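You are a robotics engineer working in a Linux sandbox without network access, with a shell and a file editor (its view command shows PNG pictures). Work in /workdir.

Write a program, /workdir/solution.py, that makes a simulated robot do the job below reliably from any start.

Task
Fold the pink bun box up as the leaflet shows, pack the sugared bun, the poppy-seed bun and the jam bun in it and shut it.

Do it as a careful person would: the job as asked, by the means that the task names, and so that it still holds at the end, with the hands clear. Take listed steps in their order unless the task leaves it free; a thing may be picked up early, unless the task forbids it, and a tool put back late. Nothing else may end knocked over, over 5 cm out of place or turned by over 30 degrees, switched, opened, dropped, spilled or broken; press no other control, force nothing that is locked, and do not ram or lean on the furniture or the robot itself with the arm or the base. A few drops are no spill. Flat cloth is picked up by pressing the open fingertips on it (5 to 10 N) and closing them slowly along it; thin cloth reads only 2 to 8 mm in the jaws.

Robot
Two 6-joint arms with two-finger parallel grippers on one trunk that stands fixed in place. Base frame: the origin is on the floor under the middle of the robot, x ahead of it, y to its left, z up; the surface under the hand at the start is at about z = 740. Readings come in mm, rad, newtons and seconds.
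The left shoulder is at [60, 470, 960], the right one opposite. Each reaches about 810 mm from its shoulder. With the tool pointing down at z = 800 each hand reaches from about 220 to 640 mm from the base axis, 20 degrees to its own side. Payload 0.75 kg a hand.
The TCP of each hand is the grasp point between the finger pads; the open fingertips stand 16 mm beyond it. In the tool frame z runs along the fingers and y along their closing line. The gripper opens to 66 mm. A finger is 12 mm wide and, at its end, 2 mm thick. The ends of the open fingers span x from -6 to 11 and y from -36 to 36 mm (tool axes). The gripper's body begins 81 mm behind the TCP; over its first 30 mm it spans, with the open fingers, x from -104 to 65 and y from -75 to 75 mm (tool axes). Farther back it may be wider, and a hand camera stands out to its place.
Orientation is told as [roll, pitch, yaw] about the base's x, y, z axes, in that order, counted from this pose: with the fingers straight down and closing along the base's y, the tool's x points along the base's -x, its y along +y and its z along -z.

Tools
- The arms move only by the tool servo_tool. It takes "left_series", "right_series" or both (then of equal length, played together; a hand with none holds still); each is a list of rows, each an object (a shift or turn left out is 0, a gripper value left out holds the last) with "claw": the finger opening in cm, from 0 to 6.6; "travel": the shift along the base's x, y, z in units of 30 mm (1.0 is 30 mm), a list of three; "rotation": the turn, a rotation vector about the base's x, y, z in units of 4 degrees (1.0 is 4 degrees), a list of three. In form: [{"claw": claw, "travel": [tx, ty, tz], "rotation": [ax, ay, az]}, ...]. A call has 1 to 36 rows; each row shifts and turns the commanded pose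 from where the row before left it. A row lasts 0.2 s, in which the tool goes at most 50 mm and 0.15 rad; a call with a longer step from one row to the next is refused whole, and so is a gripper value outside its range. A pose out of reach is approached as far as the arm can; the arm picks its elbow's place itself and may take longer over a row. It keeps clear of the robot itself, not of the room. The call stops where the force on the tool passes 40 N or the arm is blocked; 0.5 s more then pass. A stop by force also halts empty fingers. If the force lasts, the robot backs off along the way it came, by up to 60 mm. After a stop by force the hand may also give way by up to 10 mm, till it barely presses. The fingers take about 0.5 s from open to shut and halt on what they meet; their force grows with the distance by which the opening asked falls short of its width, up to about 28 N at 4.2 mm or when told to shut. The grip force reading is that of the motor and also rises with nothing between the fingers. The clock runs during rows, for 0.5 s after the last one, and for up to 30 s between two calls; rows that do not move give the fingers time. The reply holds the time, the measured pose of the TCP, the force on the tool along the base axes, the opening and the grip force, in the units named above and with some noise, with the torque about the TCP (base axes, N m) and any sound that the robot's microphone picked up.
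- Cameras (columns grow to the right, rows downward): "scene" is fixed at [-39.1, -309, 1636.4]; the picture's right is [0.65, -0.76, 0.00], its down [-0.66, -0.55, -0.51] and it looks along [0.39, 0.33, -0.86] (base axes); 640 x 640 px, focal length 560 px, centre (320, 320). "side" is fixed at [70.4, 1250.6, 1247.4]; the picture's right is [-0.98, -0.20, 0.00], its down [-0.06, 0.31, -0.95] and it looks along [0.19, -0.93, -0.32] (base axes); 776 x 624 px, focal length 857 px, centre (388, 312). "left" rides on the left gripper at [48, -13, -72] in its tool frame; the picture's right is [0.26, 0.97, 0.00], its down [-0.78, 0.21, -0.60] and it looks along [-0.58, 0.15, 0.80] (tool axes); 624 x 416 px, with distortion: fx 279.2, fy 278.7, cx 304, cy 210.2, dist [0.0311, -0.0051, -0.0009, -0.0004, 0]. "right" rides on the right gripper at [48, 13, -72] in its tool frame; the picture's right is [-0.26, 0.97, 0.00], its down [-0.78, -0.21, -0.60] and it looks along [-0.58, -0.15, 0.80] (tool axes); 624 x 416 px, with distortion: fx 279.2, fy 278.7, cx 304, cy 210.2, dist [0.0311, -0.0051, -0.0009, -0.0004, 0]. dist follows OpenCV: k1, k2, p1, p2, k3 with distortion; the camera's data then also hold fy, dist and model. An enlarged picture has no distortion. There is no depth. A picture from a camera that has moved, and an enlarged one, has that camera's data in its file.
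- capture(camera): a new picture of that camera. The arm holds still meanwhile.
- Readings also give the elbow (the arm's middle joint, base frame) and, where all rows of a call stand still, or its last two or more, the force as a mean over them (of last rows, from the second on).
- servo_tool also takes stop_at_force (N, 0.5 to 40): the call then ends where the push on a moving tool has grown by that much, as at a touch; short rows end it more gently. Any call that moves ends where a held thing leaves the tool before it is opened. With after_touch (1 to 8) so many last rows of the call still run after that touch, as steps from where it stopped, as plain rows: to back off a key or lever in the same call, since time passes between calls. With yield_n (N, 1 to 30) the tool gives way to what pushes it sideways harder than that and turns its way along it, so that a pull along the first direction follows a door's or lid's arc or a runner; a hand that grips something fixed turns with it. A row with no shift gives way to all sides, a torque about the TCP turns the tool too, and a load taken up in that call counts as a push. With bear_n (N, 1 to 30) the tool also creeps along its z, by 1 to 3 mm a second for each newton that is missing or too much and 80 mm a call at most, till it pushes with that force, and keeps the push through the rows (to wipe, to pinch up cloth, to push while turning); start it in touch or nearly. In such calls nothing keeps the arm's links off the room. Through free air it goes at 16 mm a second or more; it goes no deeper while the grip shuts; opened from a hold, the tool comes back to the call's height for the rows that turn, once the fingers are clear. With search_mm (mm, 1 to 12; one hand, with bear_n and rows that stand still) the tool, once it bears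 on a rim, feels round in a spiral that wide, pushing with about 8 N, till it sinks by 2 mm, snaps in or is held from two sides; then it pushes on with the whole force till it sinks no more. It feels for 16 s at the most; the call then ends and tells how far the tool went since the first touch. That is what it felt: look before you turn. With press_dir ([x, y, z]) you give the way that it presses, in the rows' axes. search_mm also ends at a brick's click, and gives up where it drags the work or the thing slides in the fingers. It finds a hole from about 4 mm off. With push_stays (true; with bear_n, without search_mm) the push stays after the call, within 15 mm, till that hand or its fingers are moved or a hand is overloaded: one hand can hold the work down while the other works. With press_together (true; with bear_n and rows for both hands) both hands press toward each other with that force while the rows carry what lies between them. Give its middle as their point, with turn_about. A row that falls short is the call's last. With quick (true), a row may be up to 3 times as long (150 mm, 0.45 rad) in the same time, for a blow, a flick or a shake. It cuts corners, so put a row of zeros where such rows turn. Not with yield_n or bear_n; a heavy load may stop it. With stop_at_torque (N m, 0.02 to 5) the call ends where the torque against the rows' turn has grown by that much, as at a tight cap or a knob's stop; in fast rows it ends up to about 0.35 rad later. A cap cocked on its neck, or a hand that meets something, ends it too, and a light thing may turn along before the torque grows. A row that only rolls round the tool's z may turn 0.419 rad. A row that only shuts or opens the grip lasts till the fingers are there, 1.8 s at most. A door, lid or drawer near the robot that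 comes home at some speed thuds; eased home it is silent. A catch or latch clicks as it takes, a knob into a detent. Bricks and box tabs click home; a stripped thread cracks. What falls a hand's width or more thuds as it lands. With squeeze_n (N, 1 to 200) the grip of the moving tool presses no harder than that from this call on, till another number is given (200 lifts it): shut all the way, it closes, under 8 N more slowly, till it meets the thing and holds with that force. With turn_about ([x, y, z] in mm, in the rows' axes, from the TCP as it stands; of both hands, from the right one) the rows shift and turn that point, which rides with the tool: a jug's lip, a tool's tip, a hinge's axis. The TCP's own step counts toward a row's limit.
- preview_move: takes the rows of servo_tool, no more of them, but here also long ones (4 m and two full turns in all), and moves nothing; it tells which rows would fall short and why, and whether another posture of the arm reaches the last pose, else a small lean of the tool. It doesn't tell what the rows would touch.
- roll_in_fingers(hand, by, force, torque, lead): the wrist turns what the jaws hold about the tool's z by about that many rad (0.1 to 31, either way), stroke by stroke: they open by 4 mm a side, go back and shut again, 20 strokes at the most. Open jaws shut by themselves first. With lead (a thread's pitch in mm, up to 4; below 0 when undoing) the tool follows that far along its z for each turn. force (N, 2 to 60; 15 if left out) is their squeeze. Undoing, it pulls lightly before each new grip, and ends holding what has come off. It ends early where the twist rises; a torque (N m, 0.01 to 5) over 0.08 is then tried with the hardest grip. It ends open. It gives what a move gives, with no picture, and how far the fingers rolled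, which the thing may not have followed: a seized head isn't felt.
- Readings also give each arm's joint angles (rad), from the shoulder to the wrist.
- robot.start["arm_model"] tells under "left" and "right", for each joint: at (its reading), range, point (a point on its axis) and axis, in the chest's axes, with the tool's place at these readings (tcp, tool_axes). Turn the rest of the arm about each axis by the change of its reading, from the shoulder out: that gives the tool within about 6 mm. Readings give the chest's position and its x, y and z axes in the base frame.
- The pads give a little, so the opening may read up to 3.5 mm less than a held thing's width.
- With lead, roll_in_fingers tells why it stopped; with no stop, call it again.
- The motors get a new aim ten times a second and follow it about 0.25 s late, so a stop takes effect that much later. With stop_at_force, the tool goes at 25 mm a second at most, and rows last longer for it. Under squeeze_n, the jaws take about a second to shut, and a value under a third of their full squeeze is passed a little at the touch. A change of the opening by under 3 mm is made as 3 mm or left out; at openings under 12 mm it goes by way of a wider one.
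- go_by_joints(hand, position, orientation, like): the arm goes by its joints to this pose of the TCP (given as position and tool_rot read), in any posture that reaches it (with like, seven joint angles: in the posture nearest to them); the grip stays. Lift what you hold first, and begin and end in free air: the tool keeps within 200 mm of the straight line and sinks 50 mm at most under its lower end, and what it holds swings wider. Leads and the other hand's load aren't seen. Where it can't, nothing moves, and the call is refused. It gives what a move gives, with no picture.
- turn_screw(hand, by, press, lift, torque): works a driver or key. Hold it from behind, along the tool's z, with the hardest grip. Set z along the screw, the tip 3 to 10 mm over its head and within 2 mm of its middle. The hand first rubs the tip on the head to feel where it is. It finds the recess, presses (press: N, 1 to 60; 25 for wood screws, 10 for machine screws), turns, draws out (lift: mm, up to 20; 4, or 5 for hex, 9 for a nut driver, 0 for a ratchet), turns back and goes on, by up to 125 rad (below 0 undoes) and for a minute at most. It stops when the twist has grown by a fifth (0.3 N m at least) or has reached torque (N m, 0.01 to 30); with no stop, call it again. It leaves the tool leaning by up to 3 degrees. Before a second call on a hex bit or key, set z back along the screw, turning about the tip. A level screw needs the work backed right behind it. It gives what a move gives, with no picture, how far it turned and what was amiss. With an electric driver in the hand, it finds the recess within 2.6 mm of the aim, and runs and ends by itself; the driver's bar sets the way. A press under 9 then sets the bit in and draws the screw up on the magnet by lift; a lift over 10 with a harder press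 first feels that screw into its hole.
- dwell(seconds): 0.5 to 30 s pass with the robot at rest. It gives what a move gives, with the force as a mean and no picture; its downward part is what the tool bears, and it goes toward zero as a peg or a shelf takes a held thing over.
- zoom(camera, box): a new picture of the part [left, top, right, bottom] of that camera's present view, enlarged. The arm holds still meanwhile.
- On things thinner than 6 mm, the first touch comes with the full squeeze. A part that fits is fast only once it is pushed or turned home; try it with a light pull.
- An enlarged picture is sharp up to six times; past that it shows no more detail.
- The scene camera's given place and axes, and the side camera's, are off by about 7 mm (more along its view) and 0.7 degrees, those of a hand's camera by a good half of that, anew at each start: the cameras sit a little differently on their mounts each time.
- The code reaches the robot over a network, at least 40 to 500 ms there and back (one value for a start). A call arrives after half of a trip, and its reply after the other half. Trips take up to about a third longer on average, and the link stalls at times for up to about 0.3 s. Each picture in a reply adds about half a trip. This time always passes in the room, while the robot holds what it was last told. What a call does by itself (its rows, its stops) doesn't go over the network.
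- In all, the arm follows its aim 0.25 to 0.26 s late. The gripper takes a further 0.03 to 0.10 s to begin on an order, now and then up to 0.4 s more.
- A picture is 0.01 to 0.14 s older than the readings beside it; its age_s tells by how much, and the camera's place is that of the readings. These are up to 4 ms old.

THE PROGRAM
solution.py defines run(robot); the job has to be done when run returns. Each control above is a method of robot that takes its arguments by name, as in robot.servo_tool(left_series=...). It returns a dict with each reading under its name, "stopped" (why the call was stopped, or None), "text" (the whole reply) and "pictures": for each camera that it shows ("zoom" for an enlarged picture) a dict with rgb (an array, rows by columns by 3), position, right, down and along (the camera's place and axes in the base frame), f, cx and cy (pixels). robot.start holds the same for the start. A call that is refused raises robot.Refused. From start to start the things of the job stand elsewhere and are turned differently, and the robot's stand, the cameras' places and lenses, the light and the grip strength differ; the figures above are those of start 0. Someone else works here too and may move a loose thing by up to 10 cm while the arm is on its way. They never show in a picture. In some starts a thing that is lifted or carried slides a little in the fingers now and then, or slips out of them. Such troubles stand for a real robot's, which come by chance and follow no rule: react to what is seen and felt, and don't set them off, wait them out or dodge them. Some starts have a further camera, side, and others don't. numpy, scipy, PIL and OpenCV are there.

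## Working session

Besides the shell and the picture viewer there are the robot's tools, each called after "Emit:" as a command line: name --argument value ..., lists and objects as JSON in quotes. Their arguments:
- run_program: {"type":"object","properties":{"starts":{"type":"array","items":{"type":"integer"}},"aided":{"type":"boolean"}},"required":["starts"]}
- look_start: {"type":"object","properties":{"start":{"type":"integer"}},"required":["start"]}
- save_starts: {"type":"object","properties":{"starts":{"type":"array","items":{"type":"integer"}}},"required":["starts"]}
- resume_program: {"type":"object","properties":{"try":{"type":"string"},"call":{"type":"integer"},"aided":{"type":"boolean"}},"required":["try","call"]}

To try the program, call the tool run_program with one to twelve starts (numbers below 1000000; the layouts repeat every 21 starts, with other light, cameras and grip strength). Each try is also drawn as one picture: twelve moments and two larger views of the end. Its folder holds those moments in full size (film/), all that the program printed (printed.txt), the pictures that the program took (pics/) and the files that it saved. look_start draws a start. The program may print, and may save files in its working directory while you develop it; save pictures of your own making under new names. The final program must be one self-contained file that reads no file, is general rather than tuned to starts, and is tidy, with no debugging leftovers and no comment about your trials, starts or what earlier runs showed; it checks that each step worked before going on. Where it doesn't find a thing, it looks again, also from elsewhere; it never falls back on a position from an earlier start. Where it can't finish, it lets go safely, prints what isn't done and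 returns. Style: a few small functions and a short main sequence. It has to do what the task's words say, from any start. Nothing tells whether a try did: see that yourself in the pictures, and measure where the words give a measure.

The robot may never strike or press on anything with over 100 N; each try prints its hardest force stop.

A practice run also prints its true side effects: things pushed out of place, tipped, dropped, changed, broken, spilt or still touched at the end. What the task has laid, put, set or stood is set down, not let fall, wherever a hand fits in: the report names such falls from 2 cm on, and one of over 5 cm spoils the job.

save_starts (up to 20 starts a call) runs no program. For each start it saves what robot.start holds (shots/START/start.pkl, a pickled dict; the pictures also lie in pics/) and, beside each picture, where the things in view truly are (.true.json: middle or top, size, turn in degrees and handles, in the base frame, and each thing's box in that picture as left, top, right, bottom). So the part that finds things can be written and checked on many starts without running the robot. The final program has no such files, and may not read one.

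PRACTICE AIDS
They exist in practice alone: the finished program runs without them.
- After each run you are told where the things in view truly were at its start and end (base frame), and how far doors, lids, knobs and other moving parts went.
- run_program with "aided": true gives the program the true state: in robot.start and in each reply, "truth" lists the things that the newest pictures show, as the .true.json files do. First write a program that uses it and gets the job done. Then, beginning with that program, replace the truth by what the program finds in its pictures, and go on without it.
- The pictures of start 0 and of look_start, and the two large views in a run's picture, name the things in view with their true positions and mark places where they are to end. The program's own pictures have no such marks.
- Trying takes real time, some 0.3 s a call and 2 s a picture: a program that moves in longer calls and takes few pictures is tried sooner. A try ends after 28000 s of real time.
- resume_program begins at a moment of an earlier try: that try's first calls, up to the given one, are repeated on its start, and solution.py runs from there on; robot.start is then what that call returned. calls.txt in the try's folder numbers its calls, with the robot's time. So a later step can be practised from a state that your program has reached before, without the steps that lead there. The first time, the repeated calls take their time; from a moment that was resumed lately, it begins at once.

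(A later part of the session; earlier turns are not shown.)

```bash
cd /workdir && ls && cat dev/core.py dev/eye.py
```

```text
__pycache__
b.sh
dev
last.sh
mk.sh
mont.py
pics
runs
short.sh
shots
solution.py
start0
import cv2
import numpy as np
from scipy.ndimage import map_coordinates
from scipy.optimize import least_squares
from scipy.spatial.transform import Rotation

# Lengths are in mm, forces in N; angles are in degrees except for joints and rotation vectors.

TABLE = 740.0
UP = np.array([0.0, 0.0, 1.0])
DOWNWARD = np.diag([-1.0, 1.0, -1.0])


class Trouble(Exception):
    """A step cannot be done or did not work."""


def vec(*values):
    return np.array(values, float)


def unit(v):
    return v / (np.linalg.norm(v, axis=-1, keepdims=True) + 1e-12)


def rotation(v):
    return cv2.Rodrigues(np.asarray(v, float))[0]


def rotvec(R):
    return Rotation.from_matrix(R).as_rotvec()


def about(axis, degrees):
    return rotation(axis * np.radians(degrees))


def sind(degrees):
    return np.sin(np.radians(degrees))


def cosd(degrees):
    return np.cos(np.radians(degrees))


def between(a, b, degrees):
    """The direction that lies so many degrees from a toward b, the two being square to each other."""
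    return a * cosd(degrees) + b * sind(degrees)


def aim(fingers, bulk):
    """The tool's axes for fingers that point one way, with the hand's bulky side toward another."""
    z = unit(fingers)
    x = unit(z * (bulk @ z) - bulk)
    return np.array([x, np.cross(z, x), z]).T


# ---------------------------------------------------------------- arms

LINKS = np.array([[0, 0, 0], [59.55, 0, 299.7], [0, 0, 200], [0, 0, 100], [0, 0, 104.7], [0, 0, 95]])
JOINT_LOW = vec(-3.0, -1.78, 0.1, -3.0, -1.8, -3.0)
JOINT_HIGH = vec(3.0, 1.2, 3.05, 3.0, 2.15, 3.0)
RELAXED = vec(0, 0, 1.5, 0, 1.5, 0)
STIFFNESS = vec(65, 280, 250, 50, 75, 25)
TIP_X, TIP_Z = 3.8, 15.0
CLAW_STEP = 3.3


class Pose:
    """Where the point between the fingertips is to be, with the opening and the push to exert."""

    def __init__(self, tip, R, claw=None, push=(0, 0, 0)):
        self.tip, self.R, self.claw, self.push = np.array(tip, float), R, claw, np.array(push, float)

    def moved(self, shift=(0, 0, 0), claw=None, push=(0, 0, 0)):
        return Pose(self.tip + shift, self.R, self.claw if claw is None else claw, push)

    def drawn_back(self, distance):
        return self.moved(-self.R[:, 2] * distance)

    def toward(self, other, part):
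        R = rotation(rotvec(other.R @ self.R.T) * part) @ self.R
        claw = None if None in (self.claw, other.claw) else self.claw + (other.claw - self.claw) * part
        return Pose(self.tip + (other.tip - self.tip) * part, R, claw, self.push + (other.push - self.push) * part)


class Arm:
    """Kinematics of one arm, the errors of its readings, and the give of its joints."""

    def __init__(self, name, reply):
        self.name, self.side = name, 1 if name == 'left' else -1
        self.shoulder = vec(60, 470 * self.side, 960.2)
        self.axes = np.array([[0, 0, -1], [0, 1, 0], [0, 1, 0], [0, 0, -1], [0, 1, 0], [0, 0, -1]], float)
        self.axes[:, 2] *= self.side
        self.error = np.zeros((3, 6))
        self.bias = np.zeros(6)
        self.read(reply)
        self.aim = self.forward(self.q + self.sag(self.q))[:2]
        self.goal = self.pose()

    def read(self, reply):
        R = Rotation.from_euler('xyz', reply[self.name + '_tool_rot']).as_matrix() @ DOWNWARD
        self.reading = np.array(reply[self.name + '_position']), R
        joints = np.delete(reply[self.name + '_joint angles'], 2)
        p, Q, J = self.forward(joints)[:3]
        miss = np.r_[(self.reading[0] - p) / 1000, rotvec(R @ Q.T) * 0.1]
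        J = J * vec(1, 1, 1, 0.1, 0.1, 0.1)[:, None]
        self.q = joints + np.linalg.solve(J.T @ J + 0.01 * np.eye(6), J.T @ miss)
        self.width = reply[self.name + '_width']
        self.force = np.array(reply.get(self.name + '_mean force', reply[self.name + '_wrist_force']))

    def forward(self, q):
        p, R, points, axes = self.shoulder, np.eye(3), [], []
        for axis, angle, link in zip(self.axes, q, LINKS):
            points.append(p)
            axes.append(R @ axis)
            R = R @ rotation(axis * angle)
            p = p + R @ link
        points, axes = np.array(points), np.array(axes)
        return p, R, np.vstack([np.cross(axes, p - points).T / 1000, axes.T]), points

    def inverse(self, p, R, near):
        wrist = p - R[:, 2] * (LINKS[4, 2] + LINKS[5, 2]) - self.shoulder
        far, upper, fore = np.linalg.norm(wrist), np.linalg.norm(LINKS[1]), LINKS[2, 2] + LINKS[3, 2]
        if not 100 < far < upper + fore - 1:
            raise Trouble(f'a pose is out of the {self.name} arm\'s reach')
        heading, slope = np.arctan2(wrist[1], wrist[0]), np.arctan2(np.hypot(*wrist[:2]), wrist[2])
        lift = slope - np.arccos((upper ** 2 + far ** 2 - fore ** 2) / (2 * upper * far))
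        lift -= np.arctan2(LINKS[1, 0], LINKS[1, 2])
        dip = slope + np.arccos((fore ** 2 + far ** 2 - upper ** 2) / (2 * fore * far))
        M = (rotation([0, 0, heading]) @ rotation([0, dip, 0])).T @ R
        a, b, c = np.arctan2(M[1, 2], M[0, 2]), np.arccos(np.clip(M[2, 2], -1, 1)), np.arctan2(M[2, 1], -M[2, 0])
        options = np.array([[heading, lift, dip - lift, a, b, c], [heading, lift, dip - lift, a + np.pi, -b, c + np.pi]])
        options[:, [0, 3, 5]] *= -self.side
        options = near + (options - near + np.pi) % (2 * np.pi) - np.pi
        return options[np.argmin(np.abs(options - near).sum(1))]

    def weight(self, q):
        """Torque of the links' weight about each joint, in N m."""
        p, R, J, points = self.forward(q)
        centres = [(points[1] + points[2]) / 2, (points[2] + points[4]) / 2, points[4] * 0.45 + p * 0.55 - R[:, 0] * 12]
        torque = np.zeros(6)
        for centre, newtons, last in zip(centres, (7.8, 7.8, 8.8), (2, 3, 6)):
            torque[:last] += (np.cross(centre - points, -UP) * J[3:].T).sum(1)[:last] * newtons / 1000
        return torque

    def sag(self, q):
        return self.bias - self.weight(q) * vec(0, 2.1, 3.0, 8, 10, 0) / 1000

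    def friction(self, q):
        return (vec(3.5, 3.5, 3.5, 3, 2.5, 5) + np.abs(self.weight(q)) * vec(0, 1.25, 1.6, 0, 0, 0)) / 1000

    def correction(self, q, error=None):
        """Shift and turn from the tool's pose as read to its true one."""
        error = self.error if error is None else error
        p, _, J, _ = self.forward(q)
        twist = J @ error[0] + np.r_[error[1, 3:] + np.cross(error[1, :3], p - self.shoulder) / 1000, error[1, :3]]
        return twist[:3], rotation(twist[3:] / 1000)

    def pose(self):
        shift, turn = self.correction(self.q)
        R = turn @ self.reading[1]
        return Pose(self.reading[0] + shift + R @ vec(TIP_X, 0, TIP_Z), R, self.width)

    def joints_for(self, pose, near):
        tcp = pose.tip - pose.R @ vec(TIP_X, 0, TIP_Z)
        q = near
        for _ in range(2):
            shift, turn = self.correction(q)
            q = self.inverse(tcp - shift, turn.T @ pose.R, near)
        if (q < JOINT_LOW).any() or (q > JOINT_HIGH).any():
            raise Trouble(f'a pose is beyond the {self.name} arm\'s joints')
        return q

    def posture(self, poses, spare=8):
        """Joints at the first pose from which the arm can follow all the poses with a little to spare, or None."""
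        poses = [pose.moved(unit(pose.tip - self.shoulder) * spare) for pose in poses]
        for flipped in (False, True):
            try:
                q = self.inverse(poses[0].tip, poses[0].R, RELAXED)
                if flipped:
                    q = (q * vec(1, 1, 1, 1, -1, 1) + vec(1, 1, 1, 2, 1, 2) * np.pi) % (2 * np.pi) - np.pi
                first = q = self.joints_for(poses[0], q)
                for before, pose in zip(poses, poses[1:]):
                    for part in (0.5, 1):
                        q = self.joints_for(before.toward(pose, part), q)
                return first
            except Trouble:
                continue
        return None

    def reaches(self, poses):
        return self.posture(poses) is not None

    def rows(self, poses):
        """Servo rows through the poses, led ahead by what friction, weight and the push take away."""
        rows, q, lead = [], self.q, np.zeros(6)
        for pose in poses + [poses[-1], None]:
            if pose is None:
                pose, lead = poses[-1], lead * 0
            ahead = self.joints_for(pose, q)
            lead = np.where(np.abs(ahead - q) > 4e-4, np.sign(ahead - q), lead)
            q = ahead
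            load = self.forward(q)[2][:3].T @ pose.push / STIFFNESS
            p, R = self.forward(q + lead * self.friction(q) + self.sag(q) + load)[:2]
            rows.append((p, R))
        claws = [poses[-1].claw] * 3
        for pose in poses[-2::-1]:
            near_start = abs(pose.claw - self.goal.claw) < CLAW_STEP
            claws.append(claws[-1] if abs(pose.claw - claws[-1]) < CLAW_STEP else self.goal.claw if near_start else pose.claw)
        self.goal, self.goal_q = poses[-1], q
        return [(*row, claw) for row, claw in zip(rows, claws[::-1])]


class Hands:
    """Moves both arms along paths of poses."""

    def __init__(self, robot):
        self.robot = robot
        self.arms = {name: Arm(name, robot.start) for name in ('left', 'right')}
        self.heard = ''

    def take(self, reply):
        for arm in self.arms.values():
            arm.read(reply)
        self.heard += ' '.join(line for line in reply['text'].lower().split('\n') if 'click' in line)
        return reply

    def place(self, name, pose, near=RELAXED):
        """Go by the joints, which also makes the commanded pose known."""
        arm = self.arms[name]
        q = arm.joints_for(pose, near)
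        p, R = arm.forward(q + arm.sag(q))[:2]
        angles = Rotation.from_matrix(R @ DOWNWARD).as_euler('xyz')
        self.take(self.robot.go_by_joints(hand=name, position=p.tolist(), orientation=angles.tolist(),
                                          like=np.insert(q, 2, 0).tolist()))
        arm.aim, arm.goal = (p, R), pose.moved(claw=arm.goal.claw)

    def sample(self, paths, step, turn):
        """Cut paths with equally many poses into steps that both hands take together."""
        last = {name: self.arms[name].goal for name in paths}
        steps = {name: [] for name in paths}
        for i in range(max(map(len, paths.values()))):
            ahead = {name: path[min(i, len(path) - 1)] for name, path in paths.items()}
            count = 1
            for name, pose in ahead.items():
                pose = ahead[name] = pose.moved(claw=last[name].claw if pose.claw is None else None, push=pose.push)
                count = max(count, np.linalg.norm(pose.tip - last[name].tip) / step,
                            np.degrees(np.linalg.norm(rotvec(pose.R @ last[name].R.T))) / turn,
                            abs(pose.claw - last[name].claw) / 22, np.linalg.norm(pose.push - last[name].push) / 5)
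            count = int(np.ceil(count - 1e-6))
            for name, pose in ahead.items():
                steps[name] += [last[name].toward(pose, (k + 1) / count) for k in range(count)]
            last = ahead
        return steps

    def move(self, paths, step=25, turn=6, **options):
        """Follow the paths, given by hand as a pose or a list of poses. Tells why it was stopped, if it was."""
        paths = {name: path if isinstance(path, list) else [path] for name, path in paths.items()}
        aims = {name: self.arms[name].rows(poses) for name, poses in self.sample(paths, step, turn).items()}
        series = {name + '_series': [] for name in aims}
        for row in zip(*aims.values()):
            shifts = [(p - self.arms[name].aim[0], rotvec(R @ self.arms[name].aim[1].T))
                      for name, (p, R, _) in zip(aims, row)]
            parts = int(max(max(np.linalg.norm(d) / 49, np.linalg.norm(w) / 0.147) for d, w in shifts)) + 1
            for name, (p, R, claw), (d, w) in zip(aims, row, shifts):
                series[name + '_series'] += [{'travel': (d / 30 / parts).tolist(), 'claw': float(np.clip(claw / 10, 0, 6.6)),
                                              'rotation': (np.degrees(w) / 4 / parts).tolist()}] * parts
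                self.arms[name].aim = p, R
        for i in range(0, len(next(iter(series.values()))), 36):
            reply = self.take(self.robot.servo_tool(**{key: rows[i:i + 36] for key, rows in series.items()}, **options))
            if 'out of reach' in reply['text']:
                raise Trouble('an arm cannot go where it has to')
            if reply['stopped']:
                for name in aims:
                    arm = self.arms[name]
                    arm.aim, arm.goal = arm.forward(arm.q + arm.sag(arm.q))[:2], arm.pose().moved(claw=arm.goal.claw)
                return reply['stopped']
        return None

    def grip(self, name, claw, squeeze=200):
        self.take(self.robot.servo_tool(**{name + '_series': [{'claw': claw / 10}]}, squeeze_n=squeeze))
        self.arms[name].goal.claw = claw

    def wait(self, seconds):
        self.take(self.robot.dwell(seconds=seconds))

    def settle(self, paths, within=1.0, **options):
        """Move through free air, then creep up on the last poses until the readings agree."""
        stopped = self.move(paths, **options)
        for _ in range(4):
            off = {name: self.arms[name].goal for name in paths
                   if np.linalg.norm(self.arms[name].pose().tip - self.arms[name].goal.tip) > within}
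            if stopped or not off:
                break
            for name in off:
                arm = self.arms[name]
                arm.bias += np.clip(arm.goal_q - arm.q, -0.01, 0.01) * 0.35
            stopped = self.move(off)
        return stopped


# ---------------------------------------------------------------- the box

# The blank's own frame: u runs from the front wall to the lid, v to the left.
# Each panel: parent, a point of its crease, the way it extends from there, and its outline (for v >= 0).
MIDDLE_PANELS = {
    'base': (None, (0, 0), (1, 0), [(53.5, 0), (53.5, 105.7), (-53.5, 105.7), (-53.5, 0)]),
    'front': ('base', (-53.5, 0), (-1, 0), [(-53.5, 0), (-53.5, 103.5), (-114.7, 103.5), (-114.7, 10.6), (-111, 9.9),
                                            (-107.3, 7.5), (-104.9, 4), (-104.1, 0)]),
    'back': ('base', (53.5, 0), (1, 0), [(115.4, 0), (115.4, 103.5), (53.5, 103.5), (53.5, 0)]),
    'lid': ('back', (115.4, 0), (1, 0), [(220, 0), (220, 98), (115.4, 98), (115.4, 0)]),
    'tuck': ('lid', (220, 0), (1, 0), [(276, 0), (276, 73), (274.4, 80.5), (269.5, 87), (262.5, 91.3), (255, 93),
                                       (220, 93), (220, 0)]),
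}
SIDE_PANELS = {
    'wing': ('lid', 98, [(215, 98), (195.5, 150.6), (162.3, 150.6), (149, 142.6), (137.5, 133.5), (128.2, 123.5),
                         (121.8, 113.5), (118.9, 106), (117, 98)]),
    'back ear': ('back', 103.5, [(113.4, 103.5), (112, 126.5), (97.5, 151.8), (61, 151.8), (55.3, 148.5), (55.3, 103.5)]),
< truncated lines 334-351 >
...(np.array(outline) * [1, s])[::s]
    return panels


PANELS = panel_table()
NAMES = list(PANELS)
CREASES = NAMES[1:]


def outline_samples(spacing=4.0):
    """Points along all panels' outlines: their panel, place and outward direction."""
    samples = []
    for index, (_, _, _, outline) in enumerate(PANELS.values()):
        for a, b in zip(outline, np.roll(outline, -1, 0)):
            count = max(1, int(np.linalg.norm(b - a) / spacing))
            out = unit(vec(b[1] - a[1], a[0] - b[0], 0))
            samples += [(index, np.r_[a + (b - a) * (k + 0.5) / count, 0], out) for k in range(count)]
    return [np.array(column) for column in zip(*samples)]


def panel_masks():
    masks = np.zeros((len(PANELS), 600, 600), np.uint8)
    for mask, (_, _, _, outline) in zip(masks, PANELS.values()):
        cv2.fillPoly(mask, [np.round((outline + 300) * 8).astype(np.int32)], 1, shift=3)
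    return masks.astype(bool)


EDGE_PANEL, EDGE_POINT, EDGE_OUT = outline_samples()
MASKS = panel_masks()


class Box:
    """The box at a place (x, y, heading) with its creases folded by the given angles."""

    def __init__(self, place, angles):
        self.place, self.angles = np.array(place, float), dict(angles)
        self.R, self.origin = about(UP, place[2]), vec(place[0], place[1], TABLE)
        self.u, self.v = self.R[:, 0], self.R[:, 1]
        frames = {'base': (self.R, self.origin + UP * CARD / 2)}
        for name in CREASES:
            parent, at, out, _ = PANELS[name]
            turn, (R, p) = rotation(vec(out[1], -out[0], 0) * np.radians(self.angles[name])), frames[parent]
            frames[name] = R @ turn, p + R @ (at - turn @ at)
        self.turns, self.shifts = (np.array(column) for column in zip(*frames.values()))

    def at(self, u, v, height=0.0):
        return self.origin + self.R @ vec(u, v, height)

    def on(self, panel, u, v, off=0.0):
        index = NAMES.index(panel)
        return self.shifts[index] + self.turns[index] @ vec(u, v, off)

    def folded(self, angles):
        return Box(self.place, {**self.angles, **angles})

    def points(self, panels, flat):
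        return np.einsum('nij,nj->ni', self.turns[panels], flat) + self.shifts[panels]

    def hits(self, eye, rays):
        """The nearest panel that each ray meets, or -1."""
        eyes, rays = np.einsum('kji,kj->ki', self.turns, eye - self.shifts), rays @ self.turns
        far = -eyes[:, None, 2] / np.where(np.abs(rays[..., 2]) > 1e-9, rays[..., 2], 1e-9)
        cell = np.clip(eyes[:, None, :2] + rays[..., :2] * far[..., None] + 300.5, 0, 599).astype(int)
        far = np.where(MASKS[np.arange(len(PANELS))[:, None], cell[..., 1], cell[..., 0]] & (far > 0), far, np.inf)
        return np.where(np.isfinite(far.min(0)), far.argmin(0), -1)


# ---------------------------------------------------------------- seeing

class Picture:
    """A picture with its lens, the camera's place as told, and maps of what is pink and what is the robot."""

    def __init__(self, data, camera, arm=None):
        self.camera, self.rgb = camera, data['rgb']
        self.f, self.centre = vec(data['f'], data.get('fy', data['f'])), vec(data['cx'], data['cy'])
        self.dist = np.array(data.get('dist', [0] * 5), float)
        U, _, V = np.linalg.svd(np.array([data['right'], data['down'], data['along']]).T)
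        self.told = np.array(data['position'], float), U @ V
        self.q, self.reading = (arm.q, arm.reading) if arm else (None, None)
        self.colour = cv2.GaussianBlur(self.rgb.astype(np.float32), (0, 0), 0.7)
        self.grey = self.colour.mean(2)
        self.pink = (self.colour[..., 0] - self.colour[..., 1]) / (self.grey + 15)
        dark = ((self.grey < 58) & (self.pink < 0.2)).astype(np.uint8)
        self.dark = cv2.dilate(cv2.morphologyEx(dark, cv2.MORPH_OPEN, np.ones((4, 4))), np.ones((3, 3)))

    def project(self, points, view):
        d = (points - view[0]) @ view[1]
        x, y = np.moveaxis(d[..., :2] / np.maximum(d[..., 2:], 10), -1, 0)
        k1, k2, p1, p2, _ = self.dist
        r = np.minimum(x * x + y * y, 3)
        gain = 1 + k1 * r + k2 * r * r
        return self.centre + self.f * np.stack([x * gain + 2 * p1 * x * y + p2 * (r + 2 * x * x),
                                                y * gain + p1 * (r + 2 * y * y) + 2 * p2 * x * y], -1)

    def rays(self, pixels, view):
        K = np.array([[self.f[0], 0, self.centre[0]], [0, self.f[1], self.centre[1]], [0, 0, 1]])
        flat = cv2.undistortPoints(np.asarray(pixels, float).reshape(-1, 1, 2), K, self.dist)[:, 0]
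        return unit(np.c_[flat, np.ones(len(flat))] @ view[1].T)

    def across(self, points, along, outward, view):
        """Where edge points show, and the outward normals of their edges in the picture."""
        pixels = self.project(points, view)
        normals = unit(self.project(points + along, view) - pixels)[:, ::-1] * [1, -1]
        return pixels, normals * np.sign(((self.project(points + outward, view) - pixels) * normals).sum(1))[:, None]

    def steps(self, image, pixels, normals, span):
        """How much the image falls at each half pixel along the normals, and where the robot is in the way."""
        offsets = np.arange(-span - 3, span + 3.01, 0.5)
        where = np.moveaxis((pixels[:, None] + normals[:, None] * offsets[:, None])[..., ::-1], -1, 0)
        kernel = -np.exp(-(np.arange(-6, 7) / 3) ** 2 / 2) * np.arange(-6, 7)
        fall = cv2.filter2D(map_coordinates(image, where, order=1, mode='nearest'), -1, kernel[None] / kernel[:6].sum())
        hidden = cv2.dilate(map_coordinates(self.dark, where, order=0, cval=1), np.ones((1, 13)))
        return offsets[6:-6], fall[:, 6:-6], hidden[:, 6:-6] > 0


def strongest(offsets, strength):
    """The offset and height of each row's peak, the nearer ones preferred."""
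    best = np.clip(np.argmax(strength * (1 - 0.5 * (offsets / offsets[-1]) ** 2), 1), 1, len(offsets) - 2)
    a, b, c = (strength[np.arange(len(best)), best + k] for k in (-1, 0, 1))
    return offsets[best] + 0.25 * np.clip((a - c) / np.minimum(a - 2 * b + c, -1e-6), -2, 2), b


def finger_edges(width):
    """Points on the edges of the two fingers in the tool's frame, with directions along and out of them."""
    edges = []
    for s in (1, -1):
        inner, outer = vec(-1.07, s * width / 2, 16), vec(8.7, s * (width / 2 + 2.3), 16)
        edges += [(inner + vec(k, 0, 0), vec(1, 0, 0), vec(0, -s, 1)) for k in np.linspace(1.5, 8.3, 5)]
        for start, along, out in ((inner, vec(-0.359, s * 0.098, -1), vec(-1, -s, 0)),
                                  (outer, vec(0.201, s * 0.43, -1), vec(1, s * 0.3, 0))):
            edges += [(start + along * k, along, out) for k in np.linspace(2, 30, 10)]
    return [np.array(column) for column in zip(*edges)]


# One estimate holds the errors of both arms and the scene camera, the present picture's own error, and the box.
ERRORS = {'left': slice(0, 18), 'right': slice(18, 36), 'scene': slice(36, 42)}
SHAKE, PLACE, FOLDS = slice(42, 48), slice(48, 51), slice(51, 67)
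ARM_DOUBT = [25] * 6 + [8, 8, 8, 4, 4, 4] + [5, 5, 5, 4, 4, 4]


class Eyes:
    """Keeps the estimate up to date from the edges seen in pictures."""

    def __init__(self, hands):
        self.hands, self.robot = hands, hands.robot
        self.x = np.zeros(67)
        self.P = np.diag(vec(*ARM_DOUBT, *ARM_DOUBT, 12, 12, 12, 8, 8, 12, *[1] * 6, 10, 10, 3, *[0.3] * 16) ** 2)

    @property
    def box(self):
        return self.box_of(self.x)

    @staticmethod
    def box_of(x):
        return Box(x[PLACE], zip(CREASES, x[FOLDS]))

    def forget(self, part, doubt, value=None):
        self.P[part, :] = self.P[:, part] = 0
        index = np.arange(len(self.x))[part]
        self.P[index, index] = np.square(doubt)
        if value is not None:
            self.x[part] = value

    def expect(self, crease, angle, doubt):
        self.forget(FOLDS.start + CREASES.index(crease), doubt, angle)

    def loosen(self, shift, turn):
        self.P[PLACE, PLACE] += np.diag(vec(shift, shift, turn) ** 2)

    def shoot(self, camera):
        return Picture(self.robot.capture(camera=camera)['pictures'][camera], camera, self.hands.arms.get(camera))

    def view(self, picture, x=None, mount_only=False):
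        """The true place and axes of the picture's camera."""
        x = self.x if x is None else x
        error, (p, R) = x[ERRORS[picture.camera]].reshape(-1, 6), picture.told
        own = error[-1] + (0 if mount_only else x[SHAKE])
        p, R = p + R @ own[3:], R @ rotation(own[:3] / 1000)
        if picture.q is None or mount_only:
            return p, R
        shift, turn = self.hands.arms[picture.camera].correction(picture.q, error)
        return picture.reading[0] + shift + turn @ (p - picture.reading[0]), turn @ R

    def fit(self, match, free, spans):
        """Bring the estimate into line with matched edges. Gives it, its covariance and the remaining misses."""
        x, free = self.x.copy(), np.concatenate([np.arange(len(self.x))[part] for part in free])
        for span in spans:
            misses = match(x, span)
            miss, J = misses(x), []
            for i in free:
                J.append((misses(x + 0.1 * (np.arange(len(x)) == i)) - miss) / 0.1)
            J, noise = np.array(J).T, 0.6 + span / 4
            target, step = J @ (x - self.x)[free] - miss, (x - self.x)[free]
            for _ in range(6):
                weight = 1 / (noise ** 2 + (target - J @ step) ** 2 * 2) / 2
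                H = J.T @ (J * weight[:, None])
                gain = self.P[:, free] @ np.linalg.inv(np.eye(len(free)) + H @ self.P[np.ix_(free, free)])
                x = self.x + gain @ (J.T @ (weight * target))
                step = (x - self.x)[free]
        P = self.P - gain @ H @ self.P[free]
        return x, (P + P.T) / 2, target - J @ step

    def adopt(self, x, P):
        self.x, self.P = x, P
        for name, arm in self.hands.arms.items():
            arm.error = x[ERRORS[name]].reshape(3, 6)

    def find_fingers(self, picture, width):
        """The outline of the fingers tells how the camera sits on the hand."""
        p, R = picture.reading
        points, along, out = (column @ R.T for column in finger_edges(width))

        def match(x, span):
            pixels, normals = picture.across(points + p, along, out, self.view(picture, x, True))
            offsets, fall, _ = picture.steps(np.minimum(picture.grey, 150), pixels, normals, span)
            found, height = strongest(offsets, -fall)
            seen, targets = height > 8, pixels + normals * found[:, None]
            return lambda y: ((picture.project(points + p, self.view(picture, y, True)) - targets) * normals).sum(1)[seen]

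        mount = ERRORS[picture.camera].stop
        x, P, miss = self.fit(match, [slice(mount - 6, mount)], (30, 20, 10, 5, 3, 3))
        if (np.abs(miss) < 1).sum() < 30:
            return False
        self.adopt(x, P)
        return True

    def outline(self, picture, x):
        """The box's edge points that stand against the background, on whichever face lies outermost."""
        box, view = self.box_of(x), self.view(picture, x)
        turns = box.turns[EDGE_PANEL]
        points, out = box.points(EDGE_PANEL, EDGE_POINT), np.einsum('nij,nj->ni', turns, EDGE_OUT)
        pixels, normals = picture.across(points, np.cross(turns[..., 2], out), out, view)
        face = np.sign(((picture.project(points + turns[..., 2], view) - pixels) * normals).sum(1))
        keep = np.flatnonzero(((pixels > 0) & (pixels < picture.grey.shape[::-1])).all(1) & ((points - view[0]) @ view[1][:, 2] > 30))
        if len(keep):
            margin = (1.5 + 1.5 * picture.f[0] / np.linalg.norm(points - view[0], axis=1))[keep, None] * normals[keep]
            inside, beyond = (box.hits(view[0], picture.rays(pixels[keep] + k * margin, view)) for k in (-1, 1))
            keep = keep[(inside == EDGE_PANEL[keep]) & (beyond < 0)]
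        flat = EDGE_POINT[keep] + face[keep, None] * UP * CARD / 2
        return EDGE_PANEL[keep], flat, picture.project(box.points(EDGE_PANEL[keep], flat), view), normals[keep]

    def track(self, picture, spans=(24, 16, 10, 6, 3, 3)):
        """Fit the box's outline. Tells whether enough of it was found where it should be."""
        self.forget(SHAKE, vec(1.5, 1.5, 1.5, 0.4, 0.4, 0.4), 0)
        self.shown = 0

        def match(x, span):
            panels, flat, pixels, normals = self.outline(picture, x)
            if not len(panels):
                return lambda y: np.zeros(1)
            offsets, fall, hidden = picture.steps(picture.pink, pixels, normals, span)
            found, height = strongest(offsets, fall * ~hidden)
            free = ~hidden[:, len(offsets) // 2]
            seen, self.shown = free & (height > 0.08), free.sum()
            panels, flat, targets, normals = panels[seen], flat[seen], (pixels + normals * found[:, None])[seen], normals[seen]
            return lambda y: ((picture.project(self.box_of(y).points(panels, flat), self.view(picture, y)) - targets) * normals).sum(1)

        x, P, miss = self.fit(match, [ERRORS[picture.camera], SHAKE, PLACE, FOLDS], spans)
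        self.good = (np.abs(miss) < 1.5).sum()
        if self.good < max(30, 0.6 * self.shown):
            return False
        self.adopt(x, P)
        return True

    def search(self, pictures, reach, turn):
        """Try the box, folded as it is, at all places within reach of the estimate, and keep the best."""
        box, probes = self.box, []
        for picture in pictures:
            view = self.view(picture)
            points = np.vstack([box.points(EDGE_PANEL, EDGE_POINT + EDGE_OUT * k)[::7] for k in (-14, 14)])
            points = points[points[:, 2] > TABLE - 2]
            pink = np.where(picture.dark, 0, np.where(picture.pink > 0.13, 1, -1))
            expected = np.where(box.hits(view[0], points - view[0]) >= 0, 1, -1)
            probes.append((picture, view, (points - box.origin) @ box.R, expected, np.pad(pink, 1)))
        best = box.place
        for reach, step, turn, notch in ((reach, 16, turn, 8), (16, 4, 8, 2)):
            shifts = np.mgrid[-reach:reach + 1:step, -reach:reach + 1:step, 0:1].reshape(3, -1).T + vec(*best[:2], TABLE)
            scores = {}
            for heading in best[2] + np.arange(-turn, turn + 1, notch):
                score = 0
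                for picture, view, points, expected, pink in probes:
                    pixels = picture.project(shifts[:, None] + points @ about(UP, heading).T, view)
                    cell = np.clip(pixels + 1.5, 0, vec(*pink.shape[::-1]) - 1).astype(int)
                    seen = pink[cell[..., 1], cell[..., 0]]
                    score = score + (seen + 0.5 * np.abs(seen)) @ expected
                scores[(*shifts[score.argmax(), :2], heading)] = score.max()
            best = vec(*max(scores, key=scores.get))
        self.forget(PLACE, vec(12, 12, 4), best)
```

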